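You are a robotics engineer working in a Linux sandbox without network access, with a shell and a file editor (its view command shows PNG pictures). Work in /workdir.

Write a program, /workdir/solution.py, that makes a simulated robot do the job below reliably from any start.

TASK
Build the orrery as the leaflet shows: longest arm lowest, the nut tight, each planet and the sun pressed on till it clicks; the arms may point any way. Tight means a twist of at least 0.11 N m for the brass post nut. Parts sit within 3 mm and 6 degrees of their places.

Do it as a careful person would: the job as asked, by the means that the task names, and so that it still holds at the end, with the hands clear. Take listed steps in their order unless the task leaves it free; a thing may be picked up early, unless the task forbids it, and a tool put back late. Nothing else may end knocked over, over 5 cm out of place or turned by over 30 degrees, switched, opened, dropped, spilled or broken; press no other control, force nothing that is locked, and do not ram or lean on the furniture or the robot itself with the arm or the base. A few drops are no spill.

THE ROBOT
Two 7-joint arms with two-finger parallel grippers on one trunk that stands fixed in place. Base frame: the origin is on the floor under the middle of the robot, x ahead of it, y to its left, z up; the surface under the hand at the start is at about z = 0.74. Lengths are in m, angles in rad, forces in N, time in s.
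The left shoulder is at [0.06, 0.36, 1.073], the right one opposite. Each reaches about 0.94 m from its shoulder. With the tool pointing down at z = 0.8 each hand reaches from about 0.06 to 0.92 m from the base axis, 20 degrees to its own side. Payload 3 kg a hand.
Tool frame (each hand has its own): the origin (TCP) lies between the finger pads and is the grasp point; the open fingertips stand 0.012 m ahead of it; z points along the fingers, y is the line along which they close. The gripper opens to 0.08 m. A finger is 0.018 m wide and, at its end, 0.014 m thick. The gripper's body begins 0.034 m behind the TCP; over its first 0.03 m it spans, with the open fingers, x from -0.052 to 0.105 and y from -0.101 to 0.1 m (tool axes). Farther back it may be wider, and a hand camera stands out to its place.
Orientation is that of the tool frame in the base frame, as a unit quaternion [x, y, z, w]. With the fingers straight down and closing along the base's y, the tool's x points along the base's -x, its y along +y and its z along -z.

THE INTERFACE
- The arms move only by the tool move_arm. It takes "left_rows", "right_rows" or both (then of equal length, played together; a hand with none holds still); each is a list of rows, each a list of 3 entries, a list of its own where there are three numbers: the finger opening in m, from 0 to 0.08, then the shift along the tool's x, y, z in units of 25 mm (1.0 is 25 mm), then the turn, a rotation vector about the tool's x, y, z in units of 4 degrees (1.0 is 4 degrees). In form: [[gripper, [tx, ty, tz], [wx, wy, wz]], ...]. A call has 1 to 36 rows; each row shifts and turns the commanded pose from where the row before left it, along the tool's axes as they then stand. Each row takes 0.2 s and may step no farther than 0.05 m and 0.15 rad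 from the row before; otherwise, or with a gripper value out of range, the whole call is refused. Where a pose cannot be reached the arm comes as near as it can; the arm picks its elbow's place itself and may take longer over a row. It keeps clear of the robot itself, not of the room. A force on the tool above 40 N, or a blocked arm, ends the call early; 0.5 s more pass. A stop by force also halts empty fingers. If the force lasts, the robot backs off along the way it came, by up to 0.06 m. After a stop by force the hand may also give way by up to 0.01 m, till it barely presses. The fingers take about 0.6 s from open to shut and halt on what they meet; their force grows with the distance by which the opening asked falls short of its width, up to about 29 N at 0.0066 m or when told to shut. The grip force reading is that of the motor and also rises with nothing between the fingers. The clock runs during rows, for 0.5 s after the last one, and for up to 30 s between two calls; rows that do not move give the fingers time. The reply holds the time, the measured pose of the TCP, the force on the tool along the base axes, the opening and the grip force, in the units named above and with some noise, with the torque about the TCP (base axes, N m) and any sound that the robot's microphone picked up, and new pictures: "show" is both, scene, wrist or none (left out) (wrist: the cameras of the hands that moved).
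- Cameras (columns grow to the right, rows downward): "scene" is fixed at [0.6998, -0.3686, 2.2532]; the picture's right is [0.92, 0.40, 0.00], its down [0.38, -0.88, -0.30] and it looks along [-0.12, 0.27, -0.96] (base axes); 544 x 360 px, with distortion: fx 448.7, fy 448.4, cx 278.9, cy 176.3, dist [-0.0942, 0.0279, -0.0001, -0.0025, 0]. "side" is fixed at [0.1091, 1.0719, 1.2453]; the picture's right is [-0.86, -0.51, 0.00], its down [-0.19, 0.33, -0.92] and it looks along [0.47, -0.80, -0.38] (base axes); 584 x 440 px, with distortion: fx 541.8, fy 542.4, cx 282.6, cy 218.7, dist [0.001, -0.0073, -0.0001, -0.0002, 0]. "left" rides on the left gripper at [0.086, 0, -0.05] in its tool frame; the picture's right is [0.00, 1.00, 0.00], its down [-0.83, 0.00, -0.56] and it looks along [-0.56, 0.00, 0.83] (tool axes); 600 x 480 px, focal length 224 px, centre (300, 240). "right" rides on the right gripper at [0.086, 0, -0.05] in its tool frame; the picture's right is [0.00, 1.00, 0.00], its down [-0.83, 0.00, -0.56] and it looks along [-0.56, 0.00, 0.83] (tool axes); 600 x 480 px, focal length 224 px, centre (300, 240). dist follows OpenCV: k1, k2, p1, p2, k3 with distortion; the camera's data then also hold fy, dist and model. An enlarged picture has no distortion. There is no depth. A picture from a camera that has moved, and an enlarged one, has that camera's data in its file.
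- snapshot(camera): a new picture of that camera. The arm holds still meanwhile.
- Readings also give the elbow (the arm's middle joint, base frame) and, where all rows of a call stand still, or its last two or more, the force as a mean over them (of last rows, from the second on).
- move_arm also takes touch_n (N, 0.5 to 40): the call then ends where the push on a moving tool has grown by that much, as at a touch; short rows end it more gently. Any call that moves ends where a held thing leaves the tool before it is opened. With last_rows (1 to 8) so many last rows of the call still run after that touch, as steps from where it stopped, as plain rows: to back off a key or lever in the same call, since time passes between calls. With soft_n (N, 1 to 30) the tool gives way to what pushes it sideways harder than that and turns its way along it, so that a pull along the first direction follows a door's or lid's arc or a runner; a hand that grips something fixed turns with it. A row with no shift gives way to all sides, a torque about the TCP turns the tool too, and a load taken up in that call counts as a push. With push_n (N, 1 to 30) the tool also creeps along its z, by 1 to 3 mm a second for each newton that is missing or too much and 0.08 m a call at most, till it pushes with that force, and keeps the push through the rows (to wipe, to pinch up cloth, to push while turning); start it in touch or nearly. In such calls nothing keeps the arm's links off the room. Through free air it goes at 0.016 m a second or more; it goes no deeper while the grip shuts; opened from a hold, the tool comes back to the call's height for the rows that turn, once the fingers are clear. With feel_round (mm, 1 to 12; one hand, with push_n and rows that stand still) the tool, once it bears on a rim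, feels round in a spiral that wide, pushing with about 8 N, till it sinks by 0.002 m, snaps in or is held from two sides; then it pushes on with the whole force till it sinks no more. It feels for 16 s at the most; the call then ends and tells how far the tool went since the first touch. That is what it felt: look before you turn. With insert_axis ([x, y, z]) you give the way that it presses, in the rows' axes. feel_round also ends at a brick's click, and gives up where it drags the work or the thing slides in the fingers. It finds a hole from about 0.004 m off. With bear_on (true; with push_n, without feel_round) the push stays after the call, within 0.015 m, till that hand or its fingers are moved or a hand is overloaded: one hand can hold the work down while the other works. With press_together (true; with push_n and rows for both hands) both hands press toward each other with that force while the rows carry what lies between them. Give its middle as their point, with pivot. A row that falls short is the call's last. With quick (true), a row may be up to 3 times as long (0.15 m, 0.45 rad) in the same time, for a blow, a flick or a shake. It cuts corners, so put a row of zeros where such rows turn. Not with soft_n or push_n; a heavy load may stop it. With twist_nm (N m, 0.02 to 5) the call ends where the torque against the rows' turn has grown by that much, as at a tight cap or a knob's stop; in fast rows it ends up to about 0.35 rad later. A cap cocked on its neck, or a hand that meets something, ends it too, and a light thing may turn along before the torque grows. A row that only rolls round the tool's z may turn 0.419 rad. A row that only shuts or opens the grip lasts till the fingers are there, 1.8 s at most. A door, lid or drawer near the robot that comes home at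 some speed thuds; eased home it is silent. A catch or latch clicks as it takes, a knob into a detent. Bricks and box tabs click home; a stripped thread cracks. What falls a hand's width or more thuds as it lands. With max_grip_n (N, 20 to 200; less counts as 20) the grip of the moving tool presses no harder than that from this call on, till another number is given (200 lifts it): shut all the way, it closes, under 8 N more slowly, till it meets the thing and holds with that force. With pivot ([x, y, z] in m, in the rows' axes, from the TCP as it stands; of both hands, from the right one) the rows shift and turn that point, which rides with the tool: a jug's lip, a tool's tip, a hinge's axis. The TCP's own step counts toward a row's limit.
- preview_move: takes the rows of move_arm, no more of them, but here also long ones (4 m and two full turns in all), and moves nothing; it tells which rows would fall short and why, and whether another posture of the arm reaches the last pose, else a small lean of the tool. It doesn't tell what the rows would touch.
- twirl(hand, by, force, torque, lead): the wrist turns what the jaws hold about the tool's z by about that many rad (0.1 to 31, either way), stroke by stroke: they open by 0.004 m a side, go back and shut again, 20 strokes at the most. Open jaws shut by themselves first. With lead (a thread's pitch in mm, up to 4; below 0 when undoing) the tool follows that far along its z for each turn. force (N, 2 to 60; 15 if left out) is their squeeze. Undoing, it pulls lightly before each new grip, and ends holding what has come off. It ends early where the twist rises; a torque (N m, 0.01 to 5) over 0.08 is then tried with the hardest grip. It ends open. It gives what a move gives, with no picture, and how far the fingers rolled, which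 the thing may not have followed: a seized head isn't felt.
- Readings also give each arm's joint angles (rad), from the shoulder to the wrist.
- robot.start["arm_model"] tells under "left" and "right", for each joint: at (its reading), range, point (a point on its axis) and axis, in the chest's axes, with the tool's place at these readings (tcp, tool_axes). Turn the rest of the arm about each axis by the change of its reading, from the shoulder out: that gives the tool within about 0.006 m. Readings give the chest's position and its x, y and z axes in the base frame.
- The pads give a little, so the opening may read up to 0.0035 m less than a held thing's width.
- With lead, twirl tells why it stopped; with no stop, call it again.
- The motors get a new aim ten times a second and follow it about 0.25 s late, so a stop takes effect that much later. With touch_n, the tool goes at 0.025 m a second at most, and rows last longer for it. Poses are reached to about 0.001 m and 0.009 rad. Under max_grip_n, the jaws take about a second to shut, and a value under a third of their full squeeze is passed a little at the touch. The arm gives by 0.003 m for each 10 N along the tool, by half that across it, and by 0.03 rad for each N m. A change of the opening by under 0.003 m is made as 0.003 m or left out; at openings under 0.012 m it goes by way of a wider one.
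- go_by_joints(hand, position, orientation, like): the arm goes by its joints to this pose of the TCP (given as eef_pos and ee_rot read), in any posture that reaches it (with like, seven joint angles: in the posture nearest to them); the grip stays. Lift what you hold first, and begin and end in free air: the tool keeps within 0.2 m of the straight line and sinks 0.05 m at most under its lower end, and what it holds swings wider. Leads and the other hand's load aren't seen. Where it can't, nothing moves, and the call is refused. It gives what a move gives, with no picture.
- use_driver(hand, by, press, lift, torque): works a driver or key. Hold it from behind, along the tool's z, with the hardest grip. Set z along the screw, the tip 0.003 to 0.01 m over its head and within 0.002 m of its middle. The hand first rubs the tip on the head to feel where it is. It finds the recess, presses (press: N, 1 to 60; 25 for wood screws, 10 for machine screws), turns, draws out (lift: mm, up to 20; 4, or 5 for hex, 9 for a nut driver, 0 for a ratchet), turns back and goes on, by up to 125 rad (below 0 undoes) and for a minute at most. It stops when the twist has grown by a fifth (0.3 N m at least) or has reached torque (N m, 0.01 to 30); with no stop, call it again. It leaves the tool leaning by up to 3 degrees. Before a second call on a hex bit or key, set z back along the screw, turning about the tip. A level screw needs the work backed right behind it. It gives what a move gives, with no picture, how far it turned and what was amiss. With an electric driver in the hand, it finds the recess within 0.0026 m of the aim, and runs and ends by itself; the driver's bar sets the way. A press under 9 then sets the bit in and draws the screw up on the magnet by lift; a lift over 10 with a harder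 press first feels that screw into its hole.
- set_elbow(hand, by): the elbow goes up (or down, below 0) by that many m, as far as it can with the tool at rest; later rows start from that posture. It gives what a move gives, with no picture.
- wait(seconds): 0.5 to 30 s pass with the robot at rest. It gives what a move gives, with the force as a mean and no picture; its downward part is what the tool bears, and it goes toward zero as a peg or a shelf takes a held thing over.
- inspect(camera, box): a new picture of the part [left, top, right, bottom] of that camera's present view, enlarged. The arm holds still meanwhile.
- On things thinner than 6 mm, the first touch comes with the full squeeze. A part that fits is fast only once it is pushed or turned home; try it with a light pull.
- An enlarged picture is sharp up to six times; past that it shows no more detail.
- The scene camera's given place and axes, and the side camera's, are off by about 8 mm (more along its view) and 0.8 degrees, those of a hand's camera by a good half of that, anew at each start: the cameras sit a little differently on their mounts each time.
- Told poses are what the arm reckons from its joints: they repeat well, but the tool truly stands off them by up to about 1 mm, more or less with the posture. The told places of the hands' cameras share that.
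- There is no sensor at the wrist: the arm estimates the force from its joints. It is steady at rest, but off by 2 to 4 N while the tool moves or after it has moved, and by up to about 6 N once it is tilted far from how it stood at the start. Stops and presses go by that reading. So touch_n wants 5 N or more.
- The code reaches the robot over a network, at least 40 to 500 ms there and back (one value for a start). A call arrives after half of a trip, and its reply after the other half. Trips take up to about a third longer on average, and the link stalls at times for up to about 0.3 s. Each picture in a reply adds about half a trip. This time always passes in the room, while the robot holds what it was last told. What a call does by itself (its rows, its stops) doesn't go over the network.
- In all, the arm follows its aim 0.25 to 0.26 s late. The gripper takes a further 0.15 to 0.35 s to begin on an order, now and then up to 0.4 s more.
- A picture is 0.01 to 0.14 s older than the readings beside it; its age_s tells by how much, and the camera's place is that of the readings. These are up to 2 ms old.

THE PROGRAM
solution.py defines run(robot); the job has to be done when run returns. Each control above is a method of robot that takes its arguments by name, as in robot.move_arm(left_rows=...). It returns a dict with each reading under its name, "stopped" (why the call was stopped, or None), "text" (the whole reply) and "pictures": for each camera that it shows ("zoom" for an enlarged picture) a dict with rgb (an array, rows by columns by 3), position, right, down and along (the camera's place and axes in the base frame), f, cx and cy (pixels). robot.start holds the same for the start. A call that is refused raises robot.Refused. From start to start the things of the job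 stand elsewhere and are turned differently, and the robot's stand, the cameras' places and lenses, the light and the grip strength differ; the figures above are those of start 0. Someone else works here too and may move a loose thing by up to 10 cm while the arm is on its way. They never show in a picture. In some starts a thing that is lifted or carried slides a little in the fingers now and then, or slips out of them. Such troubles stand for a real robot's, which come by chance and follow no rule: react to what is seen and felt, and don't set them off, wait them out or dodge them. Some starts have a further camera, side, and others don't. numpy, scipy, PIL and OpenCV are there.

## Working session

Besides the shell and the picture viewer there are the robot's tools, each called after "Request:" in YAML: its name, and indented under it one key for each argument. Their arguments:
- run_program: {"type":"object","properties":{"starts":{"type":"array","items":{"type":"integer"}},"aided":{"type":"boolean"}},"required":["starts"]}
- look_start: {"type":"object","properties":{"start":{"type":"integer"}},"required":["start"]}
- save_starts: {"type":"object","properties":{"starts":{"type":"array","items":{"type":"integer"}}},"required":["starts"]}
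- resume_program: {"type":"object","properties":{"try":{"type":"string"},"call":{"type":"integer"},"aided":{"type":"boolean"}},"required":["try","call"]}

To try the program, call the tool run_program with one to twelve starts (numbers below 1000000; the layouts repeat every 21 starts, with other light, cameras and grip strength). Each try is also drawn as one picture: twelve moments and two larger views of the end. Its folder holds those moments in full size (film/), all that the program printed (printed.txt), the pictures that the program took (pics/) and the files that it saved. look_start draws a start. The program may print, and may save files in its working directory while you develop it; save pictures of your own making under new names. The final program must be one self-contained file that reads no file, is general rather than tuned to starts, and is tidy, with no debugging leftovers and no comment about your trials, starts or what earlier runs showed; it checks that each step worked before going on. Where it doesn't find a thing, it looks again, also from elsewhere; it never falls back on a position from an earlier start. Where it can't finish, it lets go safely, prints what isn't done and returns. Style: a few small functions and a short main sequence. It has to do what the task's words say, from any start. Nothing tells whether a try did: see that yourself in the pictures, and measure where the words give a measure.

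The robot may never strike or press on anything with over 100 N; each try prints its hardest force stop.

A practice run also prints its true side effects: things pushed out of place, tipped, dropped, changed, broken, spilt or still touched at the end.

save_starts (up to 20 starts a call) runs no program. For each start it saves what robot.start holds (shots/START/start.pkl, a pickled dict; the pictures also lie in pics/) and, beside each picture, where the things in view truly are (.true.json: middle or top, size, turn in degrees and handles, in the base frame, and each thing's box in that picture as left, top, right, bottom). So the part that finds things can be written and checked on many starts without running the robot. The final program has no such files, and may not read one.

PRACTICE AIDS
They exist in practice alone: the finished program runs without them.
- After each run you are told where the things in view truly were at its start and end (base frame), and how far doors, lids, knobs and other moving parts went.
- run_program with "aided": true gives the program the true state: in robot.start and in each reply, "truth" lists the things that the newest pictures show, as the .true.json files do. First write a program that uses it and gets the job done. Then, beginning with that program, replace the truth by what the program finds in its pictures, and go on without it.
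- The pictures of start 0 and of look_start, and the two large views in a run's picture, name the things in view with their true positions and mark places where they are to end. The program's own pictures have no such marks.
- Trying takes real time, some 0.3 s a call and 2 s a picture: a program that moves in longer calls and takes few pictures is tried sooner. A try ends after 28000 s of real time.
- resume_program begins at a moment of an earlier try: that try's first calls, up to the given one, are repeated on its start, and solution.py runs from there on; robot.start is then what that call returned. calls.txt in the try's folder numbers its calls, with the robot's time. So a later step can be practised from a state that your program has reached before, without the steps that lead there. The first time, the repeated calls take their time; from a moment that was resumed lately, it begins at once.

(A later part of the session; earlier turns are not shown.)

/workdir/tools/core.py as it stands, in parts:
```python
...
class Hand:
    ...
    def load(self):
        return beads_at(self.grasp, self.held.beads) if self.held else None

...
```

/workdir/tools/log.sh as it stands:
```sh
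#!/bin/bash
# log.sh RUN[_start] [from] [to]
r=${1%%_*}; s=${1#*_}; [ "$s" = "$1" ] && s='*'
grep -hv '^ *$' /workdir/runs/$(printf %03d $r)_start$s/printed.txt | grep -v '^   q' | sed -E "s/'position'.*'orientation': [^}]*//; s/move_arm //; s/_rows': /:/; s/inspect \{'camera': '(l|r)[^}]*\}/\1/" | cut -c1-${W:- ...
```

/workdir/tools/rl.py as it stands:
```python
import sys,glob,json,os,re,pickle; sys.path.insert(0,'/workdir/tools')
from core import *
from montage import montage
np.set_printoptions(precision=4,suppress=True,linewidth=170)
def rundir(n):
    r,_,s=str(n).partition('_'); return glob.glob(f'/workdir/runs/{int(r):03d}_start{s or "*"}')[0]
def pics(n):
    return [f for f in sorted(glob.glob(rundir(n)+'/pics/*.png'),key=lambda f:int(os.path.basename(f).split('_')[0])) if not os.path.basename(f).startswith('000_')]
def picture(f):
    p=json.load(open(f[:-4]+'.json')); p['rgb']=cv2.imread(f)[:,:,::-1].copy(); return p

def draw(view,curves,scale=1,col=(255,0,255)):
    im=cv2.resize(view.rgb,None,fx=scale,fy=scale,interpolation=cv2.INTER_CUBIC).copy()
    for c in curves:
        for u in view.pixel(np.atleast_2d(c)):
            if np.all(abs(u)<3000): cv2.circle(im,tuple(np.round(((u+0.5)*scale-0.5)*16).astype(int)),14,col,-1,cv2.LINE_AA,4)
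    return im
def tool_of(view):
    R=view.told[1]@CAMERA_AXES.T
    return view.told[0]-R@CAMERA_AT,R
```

```bash
cd /workdir; cat src/60_planning.py src/90_main.py
```

```text
# ---------------------------------------------------------------- planning

def handle(part):
    """Where the fingers take a part, in its own frame, and how wide it is there."""
    if part.kind == "arm":
        return part.solids[-1].centre, 2 * part.solids[-1].half[0]
    return 0.021 * UP * (part.kind == "nut"), 2 * part.bounds.half[0]


def grips(world, part, opening, fine):
    """Tool poses in which the fingers can close on the part without scraping what it lies on, and their costs."""
    (point, width), pole = handle(part), axis(part.pose)
    centre, bar = carried(part.pose, point), part.pose[:3, 0]
    yaws, pitches = grid(np.arange(0, 360, 4 if fine else 15), np.linspace(-33, 33, 12 if fine else 7))
    R = tool(yaws + heading(pole if abs(pole[2]) < 0.7 else bar), pitches)
    askew = abs(90 - angle(R[..., 1], pole))
    if part.kind in ("planet", "sun"):
        R = R[askew < 70]
    else:
        R = R[askew < 14.5]
        R = swing(R[..., 1], unit(np.cross(pole, np.cross(R[..., 1], pole)))) @ R
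    k, aside = grid(np.arange(len(R)), np.linspace(-0.006, 0.006, 7) if fine else [0])
    R, centres = R[k], centre + aside[:, None] * R[k, :, 0]
    across = np.linspace(width / 2, opening / 2 + 0.016, 4)
    tips = carried(pose(centres, R), np.column_stack(grid([-0.009, 0.009], [*across, *-across], [0.0116])))
    lift = np.maximum((world.floor(tips) + 0.0013 - tips[..., 2]).max(1), 0.0025)
    poses = pose(centres + lift[:, None] * UP, R)
    (x, y, z), (beside, _, ahead) = (pole @ R).T, carried(inv(poses), centre).T
    costs = abs(np.degrees(np.arctan2(-x, -z)) - LEANS[part.kind]) / 20 + 6 * abs(y) + lift / 0.005 + abs(aside) / 0.002
    if part.kind == "arm":
        costs += (90 - abs(90 - angle(R[..., 1], bar))) / 15
    on_pads = (abs(beside) < 0.007) & (ahead < 0.0105)
    return poses[on_pads], costs[on_pads]


def picks(world, part, things, fine=False):
    """The ways to pick the part up from among the things, as hand, pose and opening; the best first."""
    found, others = [], [thing for thing in things if thing is not part]
    for spare, penalty in [(0.016, 0), (0.009, 2)][fine:]:
        opening = handle(part)[1] + spare
        poses, costs = grips(world, part, opening, fine)
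        if not len(poses):
            continue
        margin = clearance(beads_at(shifted(poses, 0.005 * UP), gripper(round(1000 * opening)).beads), others, 0.006)
        costs = costs + penalty + (0.006 - margin) / 0.001
        for rank, hand in enumerate(world.nearest_hands(place(part.pose))):
            gaps = hand.check_way(poses, HOVER * UP, opening, things + hand.other.parked, 0.0003)[1]
            found += [(cost + 0.3 * rank, hand, T, opening) for cost, T in
                      zip((costs + world.jitter(len(costs)))[gaps > 0.0003], poses[gaps > 0.0003])]
    return [choice[1:] for choice in sorted(found, key=lambda choice: choice[0])]


def choose_pick(world, part, *plans):
    """The best way to pick the part up that lets the first plan work, or else the next."""
    choices = picks(world, part, world.things()) or picks(world, part, world.things(), fine=True)
    for plan in plans:
        tried = set()
        for hand, T, opening in choices:
            grasp = inv(T) @ part.pose
            sort = hand, *np.round(6 * axes(grasp)[:, 0 if part.kind == "arm" else 2]), round(6 * grasp[0, 2])
            if sort not in tried and len(tried) < 24 and plan(world, hand, part, grasp):
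                return hand, T, opening
            tried.add(sort)
    raise NoWay(f"no hand can pick up the {part.name}")


def seatings(world, hand, part, grasp, things):
    """Tool poses that put the part on its seat, with their postures and costs."""
    turns = np.array([0, 5, -5, 10, -10, 18, -18]) if part.kind == "arm" else YAWS
    seats, opening = world.seat(part) @ pose(np.zeros(3), spin(turns)), handle(part)[1] + RELEASE
    goals, joint = seats @ inv(grasp), world.joint(part)
    way = (joint.depth + 0.025) * UP
    q, gaps = hand.check_way(goals, way, opening, things, 0.0015)
    gaps = np.minimum(gaps, hand.check_way(goals, -RETREAT * axis(goals), opening, things, 0.0015)[1])
    if part.kind == "arm":
        bar = part.beads[part.beads[:, 0] > 0.03]
        for rise in np.linspace(0.003 * UP, way, 12):
            gaps = np.minimum(gaps, clearance(beads_at(shifted(seats, rise), bar), things))
    eyes, others = carried(goals, CAMERA_AT) + joint.depth * UP, [thing for thing in things if thing is not joint.base]
    hidden = sum(~in_sight(eyes, world.mouth(part) + aside, others) for aside in 0.008 * toward(YAWS[::4]))
    costs = 0.01 / np.maximum(gaps, 1e-4) + abs(turns) / 3 * (part.kind == "arm") + 0.5 * hidden + world.jitter(len(gaps))
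    return goals[gaps > 0.0015], q[gaps > 0.0015], costs[gaps > 0.0015]


def holds(world, helper, arm, things):
    """Tool poses in which the helper can take the arm by its rod, with their postures and costs; the best first."""
    yaws, pitches, depths = grid(YAWS, [-100, -90, -82, 35, 45], [0.024, 0.032])
    poses = pose(carried(arm.pose, socket_top(arm) - depths[:, None] * UP), swing(UP, axis(arm.pose)) @ tool(yaws, pitches))
    q, gaps = helper.check_way(poses, -RETREAT * axis(poses), ROD_OPENING, things, 0.002)
    others = [thing for thing in things if thing is not arm]
    margin = clearance(beads_at(poses, gripper(round(1000 * ROD_OPENING)).beads), others)
    costs = 0.01 / np.maximum(np.minimum(margin, 3 * gaps), 1e-4) + 0.5 * (pitches > 0) + world.jitter(len(gaps))
    order = [k for k in np.argsort(costs) if gaps[k] > 0.002]
    return list(zip(poses[order], q[order], costs[order]))


def plan_watched(world, hand, part, things, goals, q, costs):
    """The best of the seatings that the other hand's camera can watch."""
    for k in np.argsort(costs + abs(q - hand.joints).max(1) / 4)[:6]:
        both = things + hand.body(q[k], handle(part)[1] + RELEASE)
        for _ in hand.other.viewpoints(world.mouth(part), 25, 0.2, both, unlike=carried(goals[k], CAMERA_AT)):
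            return goals[k], None
    return None


def plan_steadied(world, hand, part, things, goals, costs):
    """The best pair of a planet's seating and the other hand's hold on its arm, in which both cameras see the socket."""
    width, plans = handle(part)[1], []
    mouth, eyes = world.mouth(part) + 0.004 * UP, carried(goals, CAMERA_AT) + 0.011 * UP
    for hold, posture, cost in holds(world, hand.other, world.joint(part).base, things)[:30]:
        helper, eye = hand.other.body(posture, ROD_OPENING), carried(hold, CAMERA_AT - RETREAT * UP)
        helper.append(helper[1].at(hold @ pose(-RETREAT * UP)))
        gaps = hand.check_way(goals, 0.035 * UP, width + RELEASE, helper, 0.005)[1]
        for k in np.flatnonzero(gaps > 0.005):
            over, apart = shifted(goals[k], 0.011 * UP), abs(90 - angle(eye - mouth, eyes[k] - mouth))
            both = [*things, helper[-1], gripper(round(1000 * width)).at(over), part.at(shifted(world.seat(part), 0.011 * UP))]
            if apart < 55 and in_sight(np.array([eye, eyes[k]]), mouth, both, 0.004).all():
                plans.append((cost + costs[k] + 0.02 / gaps[k] + (apart / 35) ** 2, goals[k], hold))
        if len(plans) > 12:
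            break
    return min(plans, key=lambda plan: plan[0])[1:] if plans else None


def plan_fit(world, hand, part, grasp):
    """The tool's pose with the part on its seat and the other hand's on the rod, if it holds one; None if there is none."""
    things = [thing for thing in world.things() if thing is not part]
    goals, q, costs = seatings(world, hand, part, grasp, things)
    if not len(goals):
        return None
    if part.kind == "planet" and not (part.name in SOLO and not world.setbacks):
        return plan_steadied(world, hand, part, things, goals, costs)
    return plan_watched(world, hand, part, things, goals, q, costs)


def free_spots(world, part):
    """Level places, within both hands' reach if may be, that lie far from all else and from the orrery to be."""
    spots = world.corner + np.column_stack(grid(np.arange(0.07, 0.37, 0.03), np.arange(0.2, 1.15, 0.03), [0]))
    spots[:, 2] = world.floor(spots)
    level = (world.floor(spots[:, None] + 0.035 * toward(YAWS)) == spots[:, 2:]).all(1)
    things = [t for t in world.things() + world.ghosts() if t is not part and t.kind not in ("room", "tray")]
    things += [Thing("posts", "tray", tray.solids[1:], tray.pose) for tray in world.props[:2]]
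    columns = spots[:, None] + np.arange(0.01, 0.17, 0.02)[:, None] * UP
    room = clearance(np.concatenate([columns, 0 * columns[..., :1]], 2), things, 0.12)
    costs = 0.2 / np.maximum(room, 1e-3) + 4 * np.maximum(abs(spots[:, 1]) - 0.2, 0) + world.jitter(len(room))
    return spots[level][np.argsort(costs[level])[:14]]


def plan_rest(world, hand, part, grasp):
    """A tool pose that sets the part down on a free spot, as upright as it can rest; None if there is none."""
    pitches, opening = np.arange(-75, 61, 1.5), handle(part)[1] + RELEASE
    leans, load = pose(np.zeros(3), tool(0 * pitches, pitches)), beads_at(grasp, part.beads)
    part_low, hand_low = ((beads_at(leans, beads) @ [0, 0, 1, -1]).min(1) for beads in (load, gripper(round(1000 * opening)).beads))
    height, tilts = np.maximum(0.0005 - part_low, 0.0025 - hand_low), np.array([angle(R[:, 2], UP) for R, _ in rests(part)])
    off = abs(angle(axis(leans @ grasp), UP)[:, None] - tilts)
    costs = (off + 0.3 * tilts + 500 * (off > 4) * (part.kind == "arm")).min(1) + 1000 * (height + part_low > 0.005)
    things = [thing for thing in world.things() if thing is not part]
    spots = free_spots(world, part)
    for k in np.argsort(costs)[:24:4]:
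        spot, yaws = grid(np.arange(len(spots)), YAWS)
        goals = pose(spots[spot] + height[k] * UP, tool(yaws, pitches[k] + 0 * yaws))
        q, gaps = hand.check_way(goals, HOVER * UP, opening, things + hand.other.parked, 0.0005)
        gaps = np.minimum(gaps, hand.check(shifted(goals, -RETREAT * axis(goals)), opening, things)[1])
        beads = beads_at(goals, load)
        level = np.ptp(world.floor(beads[..., :3]), axis=1) == 0
        clear = clearance(beads + [0, 0, 0.008, 0], things + world.ghosts(), 0.008) > 0.006
        good = np.flatnonzero((gaps > 0.0005) & level & clear)
        if len(good) and costs[k] < 500:
            return goals[good[(spot / 3 + abs(q - hand.joints).max(1))[good].argmin()]], None
    return None


# ---------------------------------------------------------------- the job

def take(world, part):
    """Picks the part up in a way that lets it be put on, if there is one; gives the hand."""
    if part.kind == "arm":
        clear_site(world)
    find(world, part)
    hand, goal, opening = choose_pick(world, part, plan_fit, plan_rest)
    pick(world, hand, part, goal, opening)
    return hand


def mount(world, hand):
    """Puts the held part on, or sets it down where the next go has a better chance."""
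    for _ in range(3):
        if hand.held.kind == "sun":
            show_hole(world, hand)
        plan = plan_fit(world, hand, hand.held, hand.grasp)
        if not plan:
            break
        try:
            return put_on(world, hand, *plan)
        except Failed as trouble:
            if not hand.held:
                raise
            world.note(trouble)
            review(world)
    lay_down(world, hand)


def build(world, part):
    """Goes at a part till it is seen to sit on its seat."""
    world.setbacks = 0
    for _ in range(12):
        try:
            hand = next((hand for hand in world.hands if hand.held), None)
            if not hand and seated(world, part):
                part.fitted = True
                return
            if hand and hand.held is not part:
                lay_down(world, hand)
            else:
                mount(world, hand or take(world, part))
        except Failed as trouble:
            world.note(trouble)
    raise Failed(f"the {part.name} would not go on")


def withdraw(world):
    """Sets down what is still held and takes both hands clear."""
    for hand in world.hands:
        with suppress(Failed):
            if hand.held:
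                lay_down(world, hand)
        with suppress(Failed):
            hand.park()


def run(robot):
    world = World(robot)
    try:
        take_stock(world)
        for name in ORDER:
            build(world, world.parts[name])
        print("The orrery is built.")
    except Failed as trouble:
        print(f"Stopped: {trouble}. Not done: {', '.join(name for name in ORDER if not world.parts[name].fitted)}.")
    withdraw(world)
```

```bash
cd /workdir; cat src/70_steps.py
```

```text
# ---------------------------------------------------------------- taking and setting down

def pick(world, hand, part, goal, opening):
    """Comes down over the part, takes it and lifts it."""
    hand.other.park()
    hand.grip(opening)
    hand.travel(shifted(goal, HOVER * UP))
    hand.move(goal, touch_n=9)
    point, width = handle(part)
    if place(hand.pose)[2] < place(goal)[2] + 0.003:
        hand.grip(0)
    if not -0.007 < hand.width - width < 0.003:
        hand.grip(opening)
        hand.move(shifted(goal, HOVER * UP))
        raise Failed(f"the fingers did not get the {part.name}")
    grasp = inv(hand.pose) @ part.pose
    hand.held, hand.grasp, part.clicked = part, shifted(grasp, -carried(grasp, point) * [0, 1, 0]), False
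    on_post = norm(place(part.pose)[:2] - place(world.stand.pose)[:2]) < 0.008
    rise = max(HOVER, on_post * (TABLE_Z + POST_HEIGHT + 0.01 - place(part.pose)[2]))
    if hand.move(shifted(hand.aim, rise * UP), touch_n=12):
        hand.move(goal, touch_n=9)
        hand.let_go()
        raise Failed(f"the {part.name} is caught")


def lay_down(world, hand):
    """Sets the held part down on a free spot."""
    hand.other.park()
    plan = plan_rest(world, hand, hand.held, hand.grasp)
    if not plan:
        raise NoWay(f"there is no place to set the {hand.held.name} down")
    hand.travel(shifted(plan[0], HOVER * UP))
    hand.move(plan[0], touch_n=9)
    hand.let_go()


def clear_site(world):
    """Moves aside the loose parts that the arms to come would shut in or knock against."""
    for part in (world.parts[name] for name in ORDER):
        ghosts = world.ghosts(part)
        if part.fitted or part.pose is None or not ghosts:
            continue
        gap = clearance(beads_at(part.pose[None], part.beads), ghosts, 0.12)[0]
        if gap < 0.008 or gap < 0.12 and not picks(world, part, [t for t in world.things() if t.kind == "room" or t.fitted] + ghosts):
            with suppress(NoWay):
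                find(world, part)
                hand, goal, opening = choose_pick(world, part, plan_rest)
                pick(world, hand, part, goal, opening)
                lay_down(world, hand)
                find(world, part)


# ---------------------------------------------------------------- putting together

def show_hole(world, hand):
    """Looks at the held sun from three sides till its hole is seen; if it is not, it lies under a finger."""
    sun = hand.held
    for yaw, pitch in ((0, None), (90, -90), (-90, 0)):
        if pitch is not None:
            x, y, z, turned = grid([0.2, 0.12], [0.2, 0.1, 0.3], [0.2, 0.25, 0.3], [0, 15, -15])
            poses = pose(np.column_stack([world.corner[0] + x, hand.sign * y, TABLE_Z + z]), tool(hand.sign * yaw + turned, pitch + 0 * z))
            hand.other.park()
            hand.travel_to_one(poses, 0.02)
            hand.other.face(place(sun.pose), 10, 0.17, yaw=90 * hand.sign)
        T = find_hole(sun, (hand if pitch is None else hand.other).look(place(sun.pose), 0.08))
        if T is not None:
            hand.grasp = pose(place(hand.grasp), axes(inv(hand.pose) @ T))
            return
    hand.grasp = pose(place(hand.grasp), spin(90, [1, 0, 0]))


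def find_held(part, views, others):
    """The held part's pose: about as it was thought to be, unless one turned in the fingers fits clearly better."""
    if part.kind == "planet":
        return find_peg(part, views, others)
    grip, evidence = handle(part)[0], Evidence(part, views, others)
    turns = spin(np.arange(-180, 180, 6) * (part.kind != "sun"), views[0].tool[:3, 1]) @ axes(part.pose)
    slid, mark = best_fit(part, views, evidence, [part.pose[None], pose(carried(part.pose, grip) - turns @ grip, turns)], grip, others)
    kept = part.at(locate(Patch(part, grip, spread=(2, 2, 2)), views, others))
    kept, former = polish(Patch(kept, grip), views, evidence, others)
    print("regrasp", round(former, 2), round(mark, 2), round(angle(axis(kept), axis(part.pose)), 1), round(angle(axis(kept), axis(slid)), 1))
    return slid if mark > former + 0.05 else kept


def watch(world, hand, afresh=False):
    """Measures the held part and what it goes onto with both hands' cameras, afresh or from what they last showed."""
    part, joint, doubt = hand.held, world.joint(hand.held), 1 if afresh else 0.4
    mouth = carried(joint.seat, joint.tip + joint.depth * UP)
    middle = (carried(joint.base.pose, mouth) + carried(part.pose, joint.tip)) / 2
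    views = [eye.look(middle, 0.045 + max(2 * handle(part)[1], 0.03)) for eye in (hand, hand.other)]
    part.pose, others, told = views[0].tool @ hand.grasp, world.covers(part, joint.base), views[1].eye
    spread = [2, 2, 2, 2, 2, 0.1] if part.kind in ("planet", "ring") else [2, 2, 0.7, 0.1, 0.1, 0.1]
    base, held = Patch(joint.base, mouth, 0.06, doubt * np.array(spread)), Patch(part, handle(part)[0], spread=[2 * doubt ** 2] * 6)
    if afresh:
        match = register(base, views, others + [part])
        print("base", round(match, 2))
        if match < 0.3:
            raise Failed(f"the {joint.base.name} is not where it was")
        part.pose = find_held(part, views, others + [joint.base])
    else:
        views[1].eye = told + world.skew
        joint.base.pose = locate(base, views, others + [part])
    for slack in (0.001, 0.0005):
        (part.pose, joint.base.pose), match = refine([held, base], views, others + [part, joint.base], slack, 0.001 * doubt ** 2)
    hand.grasp, world.skew = inv(views[0].tool) @ part.pose, views[1].eye - told
    print("watch", round(match, 2), np.round(1000 * world.skew, 1))
    if match < 0.35:
        raise Failed(f"the {part.name} cannot be made out in the fingers")


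def offset(world, part):
    """The part's seat, turned as the part is; how far its leading point is from its place, and how far it leans."""
    seat, tip = world.seat(part), world.joint(part).tip
    seat = pose(place(seat), swing(axis(part.pose), axis(seat)) @ axes(part.pose))
    return seat, carried(inv(seat), carried(part.pose, tip)) - tip, angle(axis(part.pose), axis(seat))


def line_up(world, hand, bias=np.zeros(3)):
    """Brings the held part to just over what it goes onto; gives the tool's pose with the part on its seat.

    It comes from above and from one side each time, so that the joints' friction always acts alike."""
    part, depth = hand.held, world.joint(hand.held).depth
    aside = 0.002 * unit(np.cross(place(hand.pose) - hand.linkage.points[0], UP))
    for k in range(8):
        seat, miss, lean = offset(world, part)
        print("miss", np.round(1000 * (miss - bias - depth * UP), 2), round(lean, 1))
        if norm((miss - bias)[:2]) < 0.0003 + 0.00006 * k and lean < 2 + 0.3 * k and miss[2] < depth + 0.005:
            return shifted(hand.aim, -miss[2] * axis(seat))
        aim = bias + 0.35 * (miss - bias) * [1, 1, 0] * (k > 0 and norm((miss - bias)[:2]) < 0.0012)
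        high, low = (seat @ pose(aim + (depth + gap) * UP) @ inv(part.pose) @ hand.aim for gap in (0.011, 0.0022))
        things = [thing for thing in hand.obstacles() if thing is not world.joint(part).base]
        if lean > 25 or hand.check(np.array([high, low]), hand.width, things)[1].min() < 0:
            raise NoWay(f"the {part.name} has turned too far in the fingers")
        hand.move(shifted(high, aside), 0.04)
        hand.move(low, 0.012)
        watch(world, hand, afresh=k == 4)
    raise Failed(f"the {part.name} cannot be lined up")


def lower(world, hand, height):
    """Lowers the held part to that height over its seat and sees that it got there; gives the tool's pose on the seat."""
    part = hand.held
    for bias in np.array([[0.5, 0, 0], [1, 0, 0], [0.3, 0.6, 0], [0.3, -0.6, 0]]) / 1000:
        home = line_up(world, hand, bias * (part.kind == "arm"))
        over, goal = hand.aim, shifted(home, height * UP)
        hand.move(goal, 0.015, touch_n=9)
        watch(world, hand, afresh=True)
        print("past", np.round(1000 * (offset(world, part)[1] - height * UP), 1), round(1000 * place(hand.pose - goal)[2], 1))
        if abs(offset(world, part)[1][2] - height) < 0.003 and place(hand.pose)[2] < place(goal)[2] + 0.002:
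            return home
        hand.move(shifted(over, 0.006 * UP), 0.03)
        watch(world, hand, afresh=True)
    raise Failed(f"the {part.name} does not slide on")


def slide_on(world, hand):
    """Slides an arm down the post, first past the shoulder below the thread, where its hub may catch."""
    home = lower(world, hand, world.joint(hand.held).depth - (POST_HEIGHT - SHOULDER_HEIGHT) - 0.008)
    hand.move(shifted(home, -0.008 * socket_top(hand.held)[0] * UP), touch_n=10)


def set_on(world, hand):
    """Lowers the nut onto the start of the thread, or the ring to just over Saturn's flange."""
    lower(world, hand, 0.008 if hand.held.kind == "nut" else 0.001)


def press_on(world, hand):
    """Presses the sun or a planet on till it clicks, giving way to the side; harder after each setback."""
    part, home = hand.held, line_up(world, hand)
    up, rest, world.told = axis(world.seat(part)), hand.force, ""
    most = min((20 if part.kind == "planet" else 27) + 5 * world.setbacks, 32)
    for height in np.arange(world.joint(part).depth, -0.02, -0.0015):
        hand.move(shifted(home, height * up), 0.012)
        part.clicked, push = "snap" in world.told, (hand.force - rest) @ up
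        if part.clicked:
            return hand.move(home, 0.02)
        if push > most:
            break
        home = shifted(home, 0.0001 * (hand.force - rest - push * up) * (push > 4))
    raise Failed(f"the {part.name} did not click")


def face_rod(world, helper, arm, hold):
    """Brings the helper's open fingers before the arm's rod; gives the pose in which they are round it."""
    within = inv(arm.pose) @ hold
    helper.grip(ROD_OPENING)
    helper.travel(shifted(hold, -RETREAT * axis(hold)))
    measure_arm(world, arm, [helper.look(carried(arm.pose, socket_top(arm) - 0.03 * UP), 0.13)], 12)
    return arm.pose @ within


def steady(world, hand, hold):
    """Lines the planet up, then has the other hand take its arm by the rod, so that it cannot give way."""
    helper = hand.other
    line_up(world, hand)
    for back in (0.02, 0):
        helper.move(shifted(hold, -back * axis(hold)), 0.03)
    helper.grip(0)
    if not 0.002 < helper.width < 0.012:
        raise Failed(f"the fingers did not get the {hand.held.name} arm")
    watch(world, hand)


def put_on(world, hand, goal, hold):
    """Carries the held part to the orrery and puts it on, while the other hand watches or steadies the arm."""
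    part, joint, helper = hand.held, world.joint(hand.held), hand.other
    above = shifted(goal, (joint.depth + 0.022) * UP)
    mouth = world.mouth(part)
    if hold is None:
        helper.park()
        hand.travel(above)
        helper.face(mouth, 25, 0.2, hand.body(hand.linkage.solve(goal[None])[0][0]), unlike=carried(goal, CAMERA_AT))
    else:
        if norm((place(hand.pose) - mouth)[:2]) < 0.25:
            hand.park()
        hold = face_rod(world, helper, joint.base, hold)
        hand.travel(above)
    try:
        watch(world, hand, afresh=True)
        if hold is not None:
            steady(world, hand, hold)
        {"arm": slide_on, "nut": set_on, "ring": set_on}.get(part.kind, press_on)(world, hand)
        hand.let_go()
    except Failed:
        hand.move(shifted(hand.aim, (place(above) - place(hand.aim))[2] * UP), 0.03)
        raise
    finally:
        if hold is not None and norm(place(helper.aim) - place(hold)) < 0.03:
            helper.let_go()


def tighten(world, nut):
    """Takes the nut from straight above and turns it down till it is tight."""
    point = carried(nut.pose, (NUT_HEIGHT - 0.002) * UP)
    poses, opening = pose(point, tool(YAWS)), handle(nut)[1] + 0.008
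    options = [(gap + 0.001 * world.jitter(1)[0] - 0.002 * abs(q[6]), hand, T) for hand in world.hands
               for T, q, gap in zip(poses, *hand.check_way(poses, HOVER * UP, opening, world.things(), 0.001)) if gap > 0.001]
    if not options:
        raise NoWay("no hand gets at the nut")
    _, hand, goal = max(options, key=lambda option: option[0])
    hand.other.park()
    hand.grip(opening)
    hand.travel(shifted(goal, 0.035 * UP))
    (nut.pose,), _ = refine([Patch(nut, NUT_HEIGHT * UP, spread=(2, 2, 0.1, 0.5, 0.5, 0.1))], [hand.look(point, 0.08)], world.covers(nut), 0.003)
    goal = pose(carried(nut.pose, (NUT_HEIGHT - 0.002) * UP), axes(goal))
    hand.move(shifted(goal, 0.02 * UP), 0.04)
    hand.move(goal, 0.015, touch_n=9)
    tight = 0
    for _ in range(6):
        if tight < 2:
            world.told = ""
            hand.call("twirl", hand=hand.side, by=20, force=20, torque=TORQUE, lead=1.5)
            tight += "rose to the torque" in world.told
    hand.aim = hand.pose
    hand.grip(opening)
    hand.move(shifted(hand.aim, HOVER * UP), 0.05)
    if tight < 2:
        raise Failed("the nut did not come tight")


def height_over_seat(world, part):
    """Looks from two sides how high the part stands over its seat; infinite where it is not there or not in line."""
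    joint = world.joint(part)
    views = two_looks(world, carried(world.seat(part), part.bounds.centre), 2 * norm(part.bounds.half) + 0.06, 25, 35)
    others = world.covers(part, joint.base)
    if part.kind in ("planet", "ring"):
        base = Patch(joint.base, place(joint.seat), 0.06, (2, 2, 2, 2, 2, 0.1))
        joint.base.pose = locate(base, views, others + [part.at(world.seat(part))])
        (joint.base.pose,), _ = refine([base], views, others + [part.at(world.seat(part))], 0.0005)
    turns = spin(np.arange(-45, 46, 1.5)) @ spin(2, [0, 1, 0]) if part.kind == "arm" else np.eye(3)[None]
    rises = np.arange(0, joint.depth + 0.002, 0.002)[:, None, None] * UP
    seeds, evidence = world.seat(part) @ pose(rises, turns).reshape(-1, 4, 4), Evidence(part, views)
    count = 1 if part.kind == "planet" else None
    patch = Patch(part.at(seeds[evidence.score(seeds, count).argmax()]), np.zeros(3), spread=(1.5, 1.5, 2, 2, 2, 2))
    patch.thing.pose = locate(patch, views, others + [joint.base])
    for slack in (0.003 * (part.kind == "arm"), 0):
        (patch.thing.pose,), match = refine([patch], views, others + [joint.base], slack)
    mark = 0.5 * match + 0.7 * evidence.score(patch.thing.pose[None], count)[0] + 0.2 * part.clicked
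    print("seated mark", round(mark, 2), round(match, 2))
    if mark < LIKELY:
        return np.inf
    part.pose = patch.thing.pose
    _, miss, lean = offset(world, part)
    print("seated", np.round(1000 * miss, 1), round(lean, 1))
    return miss[2] if part.clicked or norm(miss[:2]) < 0.004 and lean < (5 if part.kind == "ring" else 10) else np.inf


def seated(world, part):
    """Looks whether a part that was let go at the orrery is in its place; the nut is turned tight first."""
    if part.pose is None or norm(place(part.pose) - place(world.seat(part))) > 0.15 or place(part.pose)[2] < TABLE_Z + 0.03:
        return False
    review(world)
    height = height_over_seat(world, part)
    if height == np.inf and part.clicked:
        world.note(f"the {part.name} has clicked but is not seen in its place")
        review(world)
        height = height_over_seat(world, part)
    if part.kind == "nut" and height < 0.0105:
        tighten(world, part)
        review(world)
        if not 0.002 > height_over_seat(world, part):
            raise Failed("the nut is not down on the post")
        return True
    return height < (0.0035 if part.kind == "arm" or part.clicked else 0.0022 if part.kind == "ring" else 0.001)
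```

```bash
cd /workdir; cat tools/story.sh tools/gist.sh tools/brief.sh tools/build.sh tools/mk.py exp/full.py tools/dev.py tools/rp.py tools/fk.py tools/wt.py; ls runs | tail -15; free -m; df -h /workdir | tail -1
```

```text
#!/bin/bash
# story.sh RUN_START : steps, setbacks, sounds and stops only
W=260 /workdir/tools/log.sh $1 | sed -E "s/\['stops so far[^]]*\]//; s/, 'stops so far[^']*'//" | grep "^STEP\|^Trying\|^SOLO\|^STOCK\|^FAILED\|^CRASH\|^DONE\|heard\|stopped\|REFUSED" | sed -E "s/^#([0-9]+).* ([LR]) (go_b|move|twir).*\[.(heard: [a-z, ]*|stopped).*/@\1\2 \4/; s/^STEP (.*) at call /|\1 /; s/Trying again: /!/; s/heard: //; s/^#([0-9]+) REFUSED.*/@\1 refused/" | uniq -c | sed -E 's/^ *1 //; s/^ *([0-9]+) /\1x /' | tr '\n' ' '; echo
#!/bin/bash
# gist.sh RUN : only the non-call lines, one line per step
W=200 /workdir/tools/log.sh $1 | sed -E "s/^#([0-9]+).*\[('.*)\]$/@\1 \2/" | grep -v "^#\|^arm${2:+\\|$2}" | tr '\n' ';' | sed 's/STEP/\nSTEP/g; s/  */ /g; s/\[ /[/g'; echo
#!/bin/bash
# brief.sh RUN from to : compact log
W=260 /workdir/tools/log.sh $1 | grep -v "^arm\|pic" | sed -E "s/\{.touch_n.: ([0-9]+)\}/T\1/; s/ t=[0-9]+//; s/  +/ /g; s/, /,/g; s/\b0\.([0-9]{3})[0-9]/.\1/g; s/ go_b/ go/; s/ move / /" | cut -c1-170 | sed -n "${2:-1},${3:-\$}p"
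#!/bin/bash
# build.sh [experiment]  -> solution.py
cd /workdir
if [ -z "$1" ]; then cat src/*.py > solution.py; else cat src/*.py tools/dev.py exp/$1.py > solution.py; fi
cat src/*.py > tools/core.py
python3 -m py_compile solution.py
"""mk.py [RUN_START CALL] [python lines...]: builds solution.py with exp/full.py, resuming from a saved state."""
import sys,os,pickle,glob,numpy as np
a=sys.argv[1:]; cfg=''
def plain(x):
    if isinstance(x,dict): return {k:plain(v) for k,v in x.items()}
    if isinstance(x,(list,tuple)): return [plain(v) for v in x]
    return x.tolist() if isinstance(x,(np.ndarray,np.generic)) else x
if a and a[0][0].isdigit():
    r,_,s=a[0].partition('_'); d=pickle.load(open(glob.glob(f'/workdir/runs/{int(r):03d}_start{s or "*"}')[0]+'/log.pkl','rb'))
    cfg=f"STATE={plain(d['states'][int(a[1])])!r}; BASE={a[1]}\n"; a=a[2:]
open('/workdir/exp/cur.py','w').write(open('/workdir/exp/full.py').read().replace('#CONFIG',cfg+'\n'.join(a)))
os.system('/workdir/tools/build.sh cur')
def save_state(w):
    return dict(parts={n:(p.pose,p.fitted) for n,p in w.parts.items()},props=[p.pose for p in w.props],corner=w.corner,mount={h.side:h.mount for h in w.hands},cast={h.side:h.cast for h in w.hands})
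def load_state(w,d):
    for n,(T,f) in d['parts'].items(): w.parts[n].pose=None if T is None else np.array(T); w.parts[n].fitted=f
    for p,T in zip(w.props,d['props']): p.pose=None if T is None else np.array(T)
    w.corner=np.array(d['corner']); w.room=make_room(*w.corner[:2]); w.unseen=[]
    for h in w.hands: h.mount,h.cast=np.array(d['mount'][h.side]),np.array(d['cast'][h.side])
STATE=None; STEPS=ORDER; BASE=0; EACH=260; SOLO_SOME=False
#CONFIG
def go(robot):
    global SOLO
    if SOLO_SOME and int(robot.start['left_eef_pos'][0]*1e4)%3==0: SOLO=('earth','venus','mercury'); print('SOLO')
    w=World(robot); robot.n=BASE; states={}; looks={}
    look=Hand.look
    def keep(h,point,span):
        v=look(h,point,span); looks[robot.pic]=dict(side=h.side,own=(h.joints,h.width),other=(h.other.joints,h.other.width),depth=v.f/v.scale,point=point,state=save_state(w),held=[(k.side,k.held.name,k.grasp) for k in w.hands if k.held]); return v
    Hand.look=keep
    try:
        if STATE: load_state(w,STATE)
        else: take_stock(w); print('STOCK missing',[n for n,p in w.parts.items() if p.pose is None])
        for name in STEPS:
            if w.parts[name].fitted: continue
            states[robot.n]=save_state(w); print('STEP',name,'at call',robot.n); robot.limit=robot.n+EACH+150*(name==ORDER[0])
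            build(w,w.parts[name])
        states[robot.n]=save_state(w); print('DONE at call',robot.n); withdraw(w)
    finally:
        pickle.dump(dict(states=states,looks=looks,start={k:v for k,v in robot.start.items() if k!='pictures'},truth=robot.truth),open('log.pkl','wb'))


# ================= development harness (not part of the final program)
import pickle, time as _time
np.set_printoptions(precision=4, suppress=True, linewidth=170)
class Budget(BaseException): pass
class Spy:
    def __init__(s, robot):
        s._r = robot; s.n = 0; s.limit = 1e9; s.pic = 0; s.start = robot.start; s.Refused = robot.Refused; s.truth = {t['name']: t for t in robot.start.get('truth') or []}; s.t = robot.start['t']; s.cpu = _time.process_time()
    def __getattr__(s, name):
        f = getattr(s._r, name)
        def call(**kw):
            cpu = _time.process_time() - s.cpu; cpu = f'cpu{cpu:.0f}' if cpu > 2 else ''
            s.n += 1
            if s.n > s.limit: raise Budget()
            try: r = f(**kw)
            except s.Refused as e: print(f'#{s.n} REFUSED', name, e); raise
            finally: s.cpu = _time.process_time()
            s.t = r.get('t', s.t); s.last = r
            for t in r.get('truth') or []: s.truth[t['name']] = t
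            extra = [l for l in r['text'].split('\n') if not l.startswith(('t:', 'left_', 'right_', 'chest', 'left joints', 'right joints', 'truth')) and 'times; it has' not in l and l.strip()]
            opts = {k: v for k, v in kw.items() if k not in ('hand', 'position', 'orientation', 'like', 'left_rows', 'right_rows')}
            if name in ('inspect', 'snapshot'):
                s.pic += 1; print(f'#{s.n} pic{s.pic}', kw['camera'], cpu, extra or '')
            elif 'left_eef_pos' in r:
                h = kw.get('hand') or ('left' if 'left_rows' in kw else 'right'); R = Rotation.from_quat(r[h + '_ee_rot']).as_matrix()
                yp = f"y{heading(np.cross(R[:, 1], UP)):.0f} p{np.degrees(np.arctan2(-R[2, 0], -R[2, 2])):.0f}"
                print(f'#{s.n} t={s.t:.0f}', h[0].upper(), name[:4], opts or '', r[h + '_eef_pos'], yp, 'F', np.round(r[h + '_contact_force']).astype(int).tolist(), 'w', r[h + '_gripper_width'], cpu, extra or '')
            else: print(f'#{s.n}', name, opts, extra)
            return r
        return call
    def true(s, name):
        return next(t for n, t in s.truth.items() if name in n)
def quiet(): print(' ' * 2100)
def run(robot):
    try: go(Spy(robot))
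    except (Failed, robot.Refused, Budget) as e: print('FAILED', repr(e))
    except Exception:
        import traceback; print('CRASH', traceback.format_exc()[-900:])
    finally: quiet()
"""replay: R=Replay('39_1'); w=R.world(pic); v=R.view(w,pic)"""
from sv import *
class Replay:
    def __init__(s,run):
        s.run=run; s.d=pickle.load(open(rundir(run)+'/log.pkl','rb')); s.files=[f for f in pics(run) if f.endswith('zoom.png')]; s.truth=s.d['truth']; s.files=s.files[-max(s.d['looks']):]
    def world(s,k):
        w=World(Stub(s.d['start'])); e=s.d['looks'][k]; d=e['state']
        for n,(T,f) in d['parts'].items(): w.parts[n].pose=None if T is None else np.array(T); w.parts[n].fitted=f
        for p,T in zip(w.props,d['props']): p.pose=T
        w.corner=np.array(d['corner']); w.room=make_room(*w.corner[:2]); w.unseen=[]; w.truth=s.truth
        for h in w.hands: h.mount,h.cast=np.array(d['mount'][h.side]),np.array(d['cast'][h.side])
        for side,name,grasp in e['held']:
            h=getattr(w,side); h.held,h.grasp=w.parts[name],grasp
        s.pose(w,k); return w
    def pose(s,w,k):
        e=s.d['looks'][k]; h=getattr(w,e['side']); (h.joints,h.width),(h.other.joints,h.other.width)=e['own'],e['other']
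        for g in w.hands: g.pose=g.aim=g.linkage.forward(g.joints[None])[2][0]
        return h
    def view(s,w,k):
        h=s.pose(w,k); v=View(picture(s.files[k-1]),h,s.d['looks'][k]['point']); h.pose=h.aim=v.tool; return v
def show(ims,cols,scale=1,labels=None): montage(ims,cols,'/workdir/view/a.png',scale,labels=labels)
"""offline world from a saved state with the Fake robot: w=world('49_1',925)"""
from fake import *
import glob
def world(run,call=None,pic=None,verbose=True):
    r,_,s=run.partition('_'); d=pickle.load(open(glob.glob(f'/workdir/runs/{int(r):03d}_start{s}')[0]+'/log.pkl','rb'))
    st=d['states'][call] if call else d['looks'][pic or max(d['looks'])]['state']
    w=World(Fake(int(s)%21,verbose))
    for n,(T,f) in st['parts'].items(): w.parts[n].pose=None if T is None else np.array(T); w.parts[n].fitted=f
    for p,T in zip(w.props,st['props']): p.pose=None if T is None else np.array(T)
    w.corner=np.array(st['corner']); w.room=make_room(*w.corner[:2]); w.unseen=[]; w.d=d
    for h in w.hands: put(h,h.home)
    return w
def put(h,T,width=None):
    q=h.linkage.solve(T[None])[0][0]; v=h.robot.verbose; h.robot.verbose=False
    if width is not None: h.robot.state[h.side+'_gripper_width']=width
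    h.read(h.robot.go_by_joints(h.side,place(T).tolist(),Rotation.from_matrix(axes(T)).as_quat().tolist(),q.tolist())); h.aim=h.pose; h.robot.verbose=v
"""replays watch on saved picture pairs: wt(run,[k...]) """
from rp import *
import core,time
def wt(run,ks,firsts=(),name=None,px=330,span=0.07):
    R=Replay(run); ims=[]; g=None; sk=np.zeros(3); b=None
    for k in ks:
        w=R.world(k); hand=[h for h in w.hands if h.held][0]; part=hand.held; joint=w.joint(part)
        views=[R.view(w,k),R.view(w,k+1)]; R.pose(w,k); hand.pose=hand.aim=views[0].tool
        if g is not None and g[0]==part.name: hand.grasp=g[1]; joint.base.pose=joint.base.pose if k in firsts else b
        g0=hand.grasp; part.pose=hand.pose@hand.grasp
        hand.look=lambda *a:views[0]; hand.other.look=lambda *a:views[1]; e0=views[1].eye.copy(); t=time.time()
        print(k,part.name,end=' ')
        w.skew=sk
        try: watch(w,hand,k in firsts)
        except Failed as e: print('FAIL',e)
        _,miss,lean=offset(w,part); g=part.name,hand.grasp; sk=w.skew; b=joint.base.pose
        print('    miss',np.round(1000*(miss-joint.depth*UP),2),round(lean,1),'eye',np.round(1000*(views[1].eye-e0),1),'grasp',np.round(1000*(place(hand.grasp)-place(g0)),1),round(angle(axis(hand.grasp),axis(g0)),1),f'{time.time()-t:.1f}s')
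        ims+= [crop(v,part,px,about=joint.tip,span=span,things=[joint.base]) for v in views]
    return ims
054_start2
054_start3
054_start4
055_start0
055_start12
055_start13
055_start22
055_start23
055_start24
055_start25
055_start5
055_start6
055_start7
055_start8
055_start9
               total        used        free      shared  buff/cache   available
Mem:            3984         246        3819          13          85        3737
Swap:              0           0           0
/dev/vda        252G  4.5G   77G   6% /
```

```bash
cd /workdir; tools/story.sh 55_0 | cut -c1-220 | tail -40
```

```text
SOLO STOCK missing [] |neptune arm 59 |uranus arm 102 |saturn arm 142 |jupiter arm 187 |mars arm 222 |earth arm 265 @278R thud, thud !the earth arm has left the fingers. !the earth arm is nowhere to be seen. FAILED Budge
```

```bash
cd /workdir; tools/brief.sh 55_0 | awk '/STEP earth arm/{f=1} f' | head -30; ls runs/055_start0; grep -n -i "stand\|earth" runs/055_start0/*.txt | grep -v printed | head; tail -5 runs/055_start0/calls.txt | cut -c1-300
```

```text
STEP earth arm at call 265
#266 L go [.339,.380,1.1205] y-0 p-0 F [-1,1,0] w .021 
#267 R go [.331,.006,.927] y-15 p6 F [0,-1,-3] w .021 
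#268 R go [.262,.006,.917] y-15 p6 F [-1,0,-1] w .021 
#270 R go [.343,-0.029,.948] y135 p10 F [0,1,-2] w .021 
close earth arm 0.87
#272 R [.343,-.029,.948] y135 p10 F [0,1,-2] w .027 cpu4 
#273 R go [.318,.031,.900] y-156 p-0 F [-1,1,-3] w .027 
#274 R go [.318,.031,.860] y-156 p-0 F [1,0,-1] w .027 
#275 R T9 [.318,.032,.800] y-156 p-0 F [0,0,0] w .027 
#276 R [.318,.032,.800] y-156 p-0 F [1,0,0] w .009 
#277 R T12 [.318,.031,.860] y-156 p-0 F [0,-1,-4] w .009 
#278 R go [.317,.032,1.0015] y-156 p-1 F [0,-2,-3] w 0.0 ['heard: thud,thud','stopped (right hand): the held thing left the tool; the commanded pose is now the measured o
Trying again: the earth arm has left the fingers.
#279 R go [.317,.032,1.0415] y-156 p-0 F [-1,0,-3] w 0.0 
#280 R go [.373,.019,1.1389] y-150 p20 F [0,-2,-2] w 0.0 
#282 R go [.368,-.085,1.1505] y120 p44 F [0,2,-2] w 0.0 
close earth arm 0.35
#284 R go [.329,.020,1.073] y90 p-20 F [1,-1,-1] w 0.0 
#286 R go [.458,-.266,.961] y120 p40 F [0,1,-2] w 0.0 
#288 L go [.352,.043,.927] y30 p10 F [1,0,1] w .021 cpu2 
#290 L go [0.396,.076,.926] y-135 p10 F [0,2,-2] w .021 
close earth arm 0.46
#292 L go [.457,.076,.910] y-165 p30 F [0,0,0] w .021 cpu5 
#294 L go [.346,.081,.909] y-45 p-4 F [1,3,1] w .021 
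close earth arm 0.48
#296 L go [.346,.081,.909] y-45 p-4 F [1,3,1] w .021 cpu5 
#298 L go [.431,.054,.923] y-180 p20 F [2,3,1] w .021 
close earth arm 0.46
#300 L go [.374,.670,1.0731] y135 p-20 F [1,1,-3] w .021 cpu3 
calls.txt
film
film.png
log.pkl
pics
printed.txt
solution.py
521 1059.7 s inspect
522 1073.6 s go_by_joints
523 1073.8 s inspect
524 1079.5 s go_by_joints
525 1079.7 s inspect
```

```bash
cd /workdir; tools/brief.sh 55_0 | grep "^dial" | tr '\n' ';' | cut -c1-900; ls runs/055_start0/film
```

```text
dial 1.0 [.479 .076 .768];dial 0.98 [.478 0.076 .759];dial 0.96 [.478 .076 .759];dial 0.95 [0.478 .076 .759];dial 0.93 [.478 .076 .759];dial 0.95 [.478 .076 .759];
00_0s.png
01_49s.png
02_74s.png
03_146s.png
04_181s.png
05_261s.png
06_334s.png
07_468s.png
08_582s.png
09_796s.png
10_940s.png
11_1080s.png
```

View /workdir/runs/055_start0/film.png

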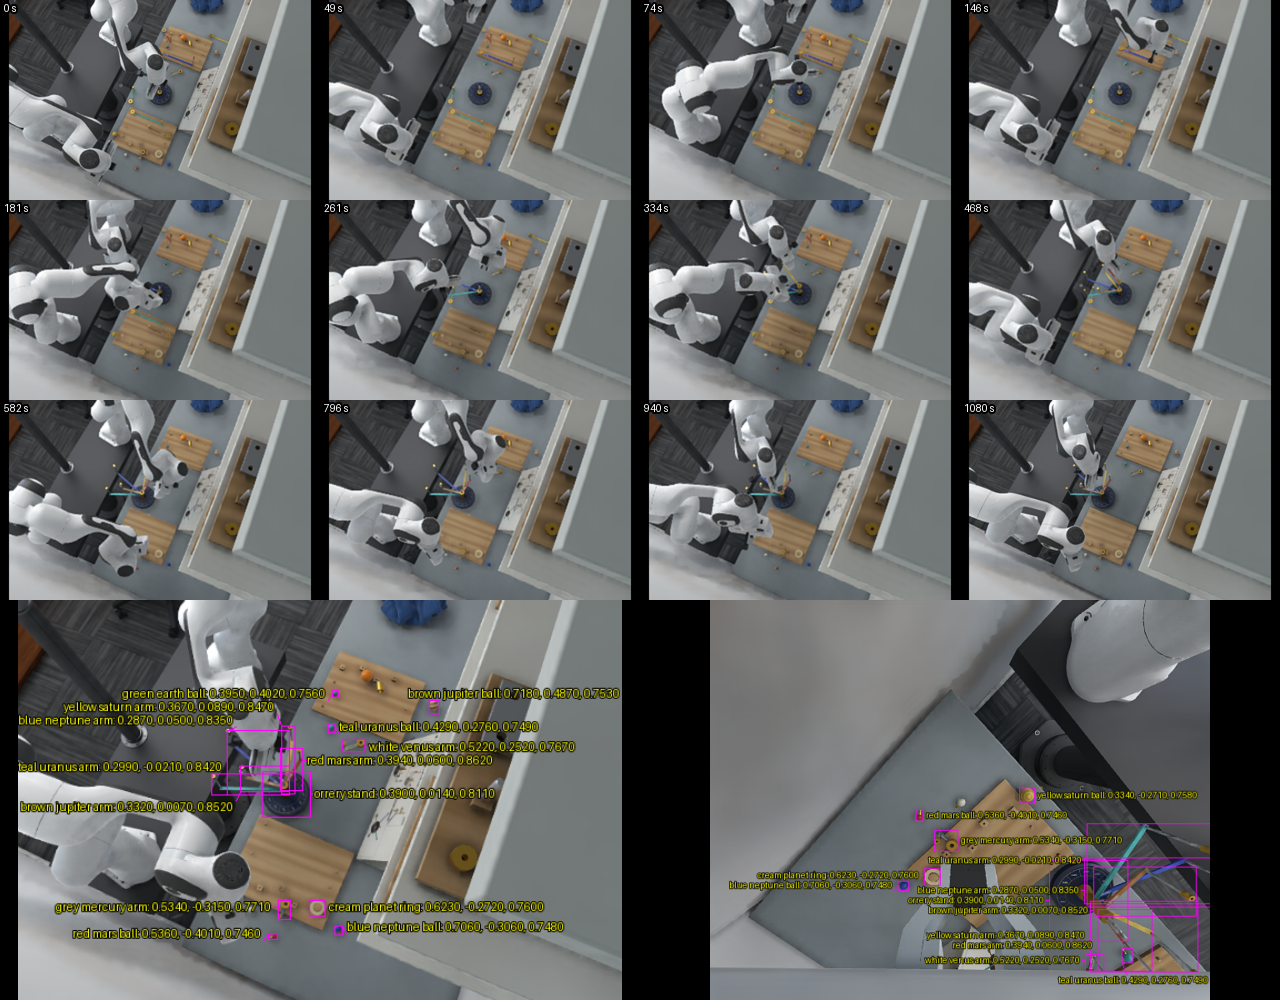

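```bash
cd /workdir; tools/brief.sh 55_0 | awk '/STEP earth arm/{f=1} f' | grep -v "^close" | awk '{ if (match($0,/F \[[^]]*\]/)) { s=substr($0,RSTART+3,RLENGTH-4); split(s,a,","); if (a[1]^2+a[2]^2+a[3]^2>40) print } }' | head -20; python3 - <<E
import pickle
d=pickle.load(open('/workdir/runs/055_start0/log.pkl','rb'))
for n,t in d['truth'].items(): print(n,{k:v for k,v in t.items() if k not in('name','box','handles')})
E
```

```text
orrery stand {'centre': [0.39, 0.014, 0.811], 'size': [0.15, 0.15, 0.141], 'yaw': -42.0, 'tilt': 0, 'foot_top_z': [0.74, 0.881]}
blue neptune arm {'centre': [0.287, 0.05, 0.835], 'size': [0.241, 0.025, 0.118], 'yaw': 161.0, 'tilt': 3, 'foot_top_z': [0.77, 0.899]}
teal uranus arm {'centre': [0.299, -0.021, 0.842], 'size': [0.217, 0.025, 0.107], 'yaw': -158.0, 'tilt': 3, 'foot_top_z': [0.784, 0.899]}
yellow saturn arm {'centre': [0.367, 0.089, 0.847], 'size': [0.182, 0.025, 0.094], 'yaw': 107.0, 'tilt': 3, 'foot_top_z': [0.796, 0.897]}
brown jupiter arm {'centre': [0.332, 0.007, 0.852], 'size': [0.142, 0.025, 0.08], 'yaw': -173.0, 'tilt': 2, 'foot_top_z': [0.81, 0.894]}
red mars arm {'centre': [0.394, 0.06, 0.862], 'size': [0.116, 0.025, 0.077], 'yaw': 84.0, 'tilt': 3, 'foot_top_z': [0.82, 0.903]}
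green earth arm {'centre': [0.203, 0.013, 0.078], 'size': [0.096, 0.025, 0.064], 'yaw': -53.0, 'tilt': 0, 'foot_top_z': [0.046, 0.11]}
white venus arm {'centre': [0.522, 0.252, 0.767], 'size': [0.076, 0.025, 0.053], 'yaw': -135.0, 'tilt': 0, 'foot_top_z': [0.74, 0.793]}
grey mercury arm {'centre': [0.534, -0.315, 0.771], 'size': [0.058, 0.025, 0.044], 'yaw': -88.0, 'tilt': 0, 'foot_top_z': [0.749, 0.793]}
cream planet ring {'centre': [0.623, -0.272, 0.76], 'size': [0.045, 0.045, 0.004], 'yaw': -90.0, 'tilt': 0, 'foot_top_z': [0.758, 0.762]}
blue neptune ball {'centre': [0.706, -0.306, 0.748], 'size': [0.021, 0.021, 0.032], 'yaw': -32.0, 'tilt': 64, 'foot_top_z': [0.732, 0.765]}
teal uranus ball {'centre': [0.429, 0.276, 0.749], 'size': [0.022, 0.022, 0.033], 'yaw': -105.0, 'tilt': 63, 'foot_top_z': [0.731, 0.766]}
yellow saturn ball {'centre': [0.334, -0.271, 0.758], 'size': [0.032, 0.032, 0.037], 'yaw': 147.0, 'tilt': 0, 'foot_top_z': [0.74, 0.777]}
brown jupiter ball {'centre': [0.718, 0.487, 0.753], 'size': [0.032, 0.032, 0.043], 'yaw': -49.0, 'tilt': 56, 'foot_top_z': [0.728, 0.778]}
red mars ball {'centre': [0.536, -0.401, 0.746], 'size': [0.015, 0.015, 0.026], 'yaw': -143.0, 'tilt': 71, 'foot_top_z': [0.734, 0.757]}
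green earth ball {'centre': [0.395, 0.402, 0.756], 'size': [0.019, 0.019, 0.03], 'yaw': 90.0, 'tilt': 66, 'foot_top_z': [0.741, 0.771]}
```

```bash
cd /workdir; grep -n "^#26[0-9] pic\|^#27[0-9] pic\|^#28[0-9] pic\|^#29[0-9] pic" runs/055_start0/printed.txt | tr '\n' ' '; cat tools/show.py | head -20; sed -n 1,3p runs/055_start0/calls.txt; awk '$1>=265 && $1<=310 {printf "%s:%s ", $1,$2}' runs/055_start0/calls.txt
```

```text
366:#261 pic105 left   373:#263 pic106 left   375:#265 pic107 left   382:#269 pic108 right   384:#271 pic109 right   396:#281 pic110 right   398:#283 pic111 right   401:#285 pic112 right   403:#287 pic113 right   405:#289 pic114 left   407:#291 pic115 left   410:#293 pic116 left   412:#295 pic117 left   415:#297 pic118 left   417:#299 pic119 left   from rl import *
n=sys.argv[1]; ks=[int(k) for k in sys.argv[4:]] or range(1,len(pics(n))+1)
montage([picture(pics(n)[k-1])['rgb'] for k in ks],int(sys.argv[2]),'/workdir/view/a.png',float(sys.argv[3]),labels=list(ks))
1 2.4 s go_by_joints
2 4.0 s go_by_joints
3 4.2 s inspect
265:515.7 266:520.1 267:523.1 268:524.4 269:524.7 270:530.1 271:530.3 272:535.7 273:537.7 274:538.8 275:541.9 276:543.3 277:546.4 278:548.6 279:549.8 280:551.6 281:551.8 282:554.0 283:554.2 284:558.4 285:558.6 286:562.3 287:562.5 288:568.2 289:568.4 290:574.2 291:574.4 292:581.6 293:581.8 294:586.4 295:586.7 296:593.1 297:593.3 298:597.9 299:598.2 300:607.1 301:607.5 302:609.8 303:610.0 304:612.2 305:612.4 306:615.6 307:615.8 308:617.6 309:617.9 310:624.1 
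```

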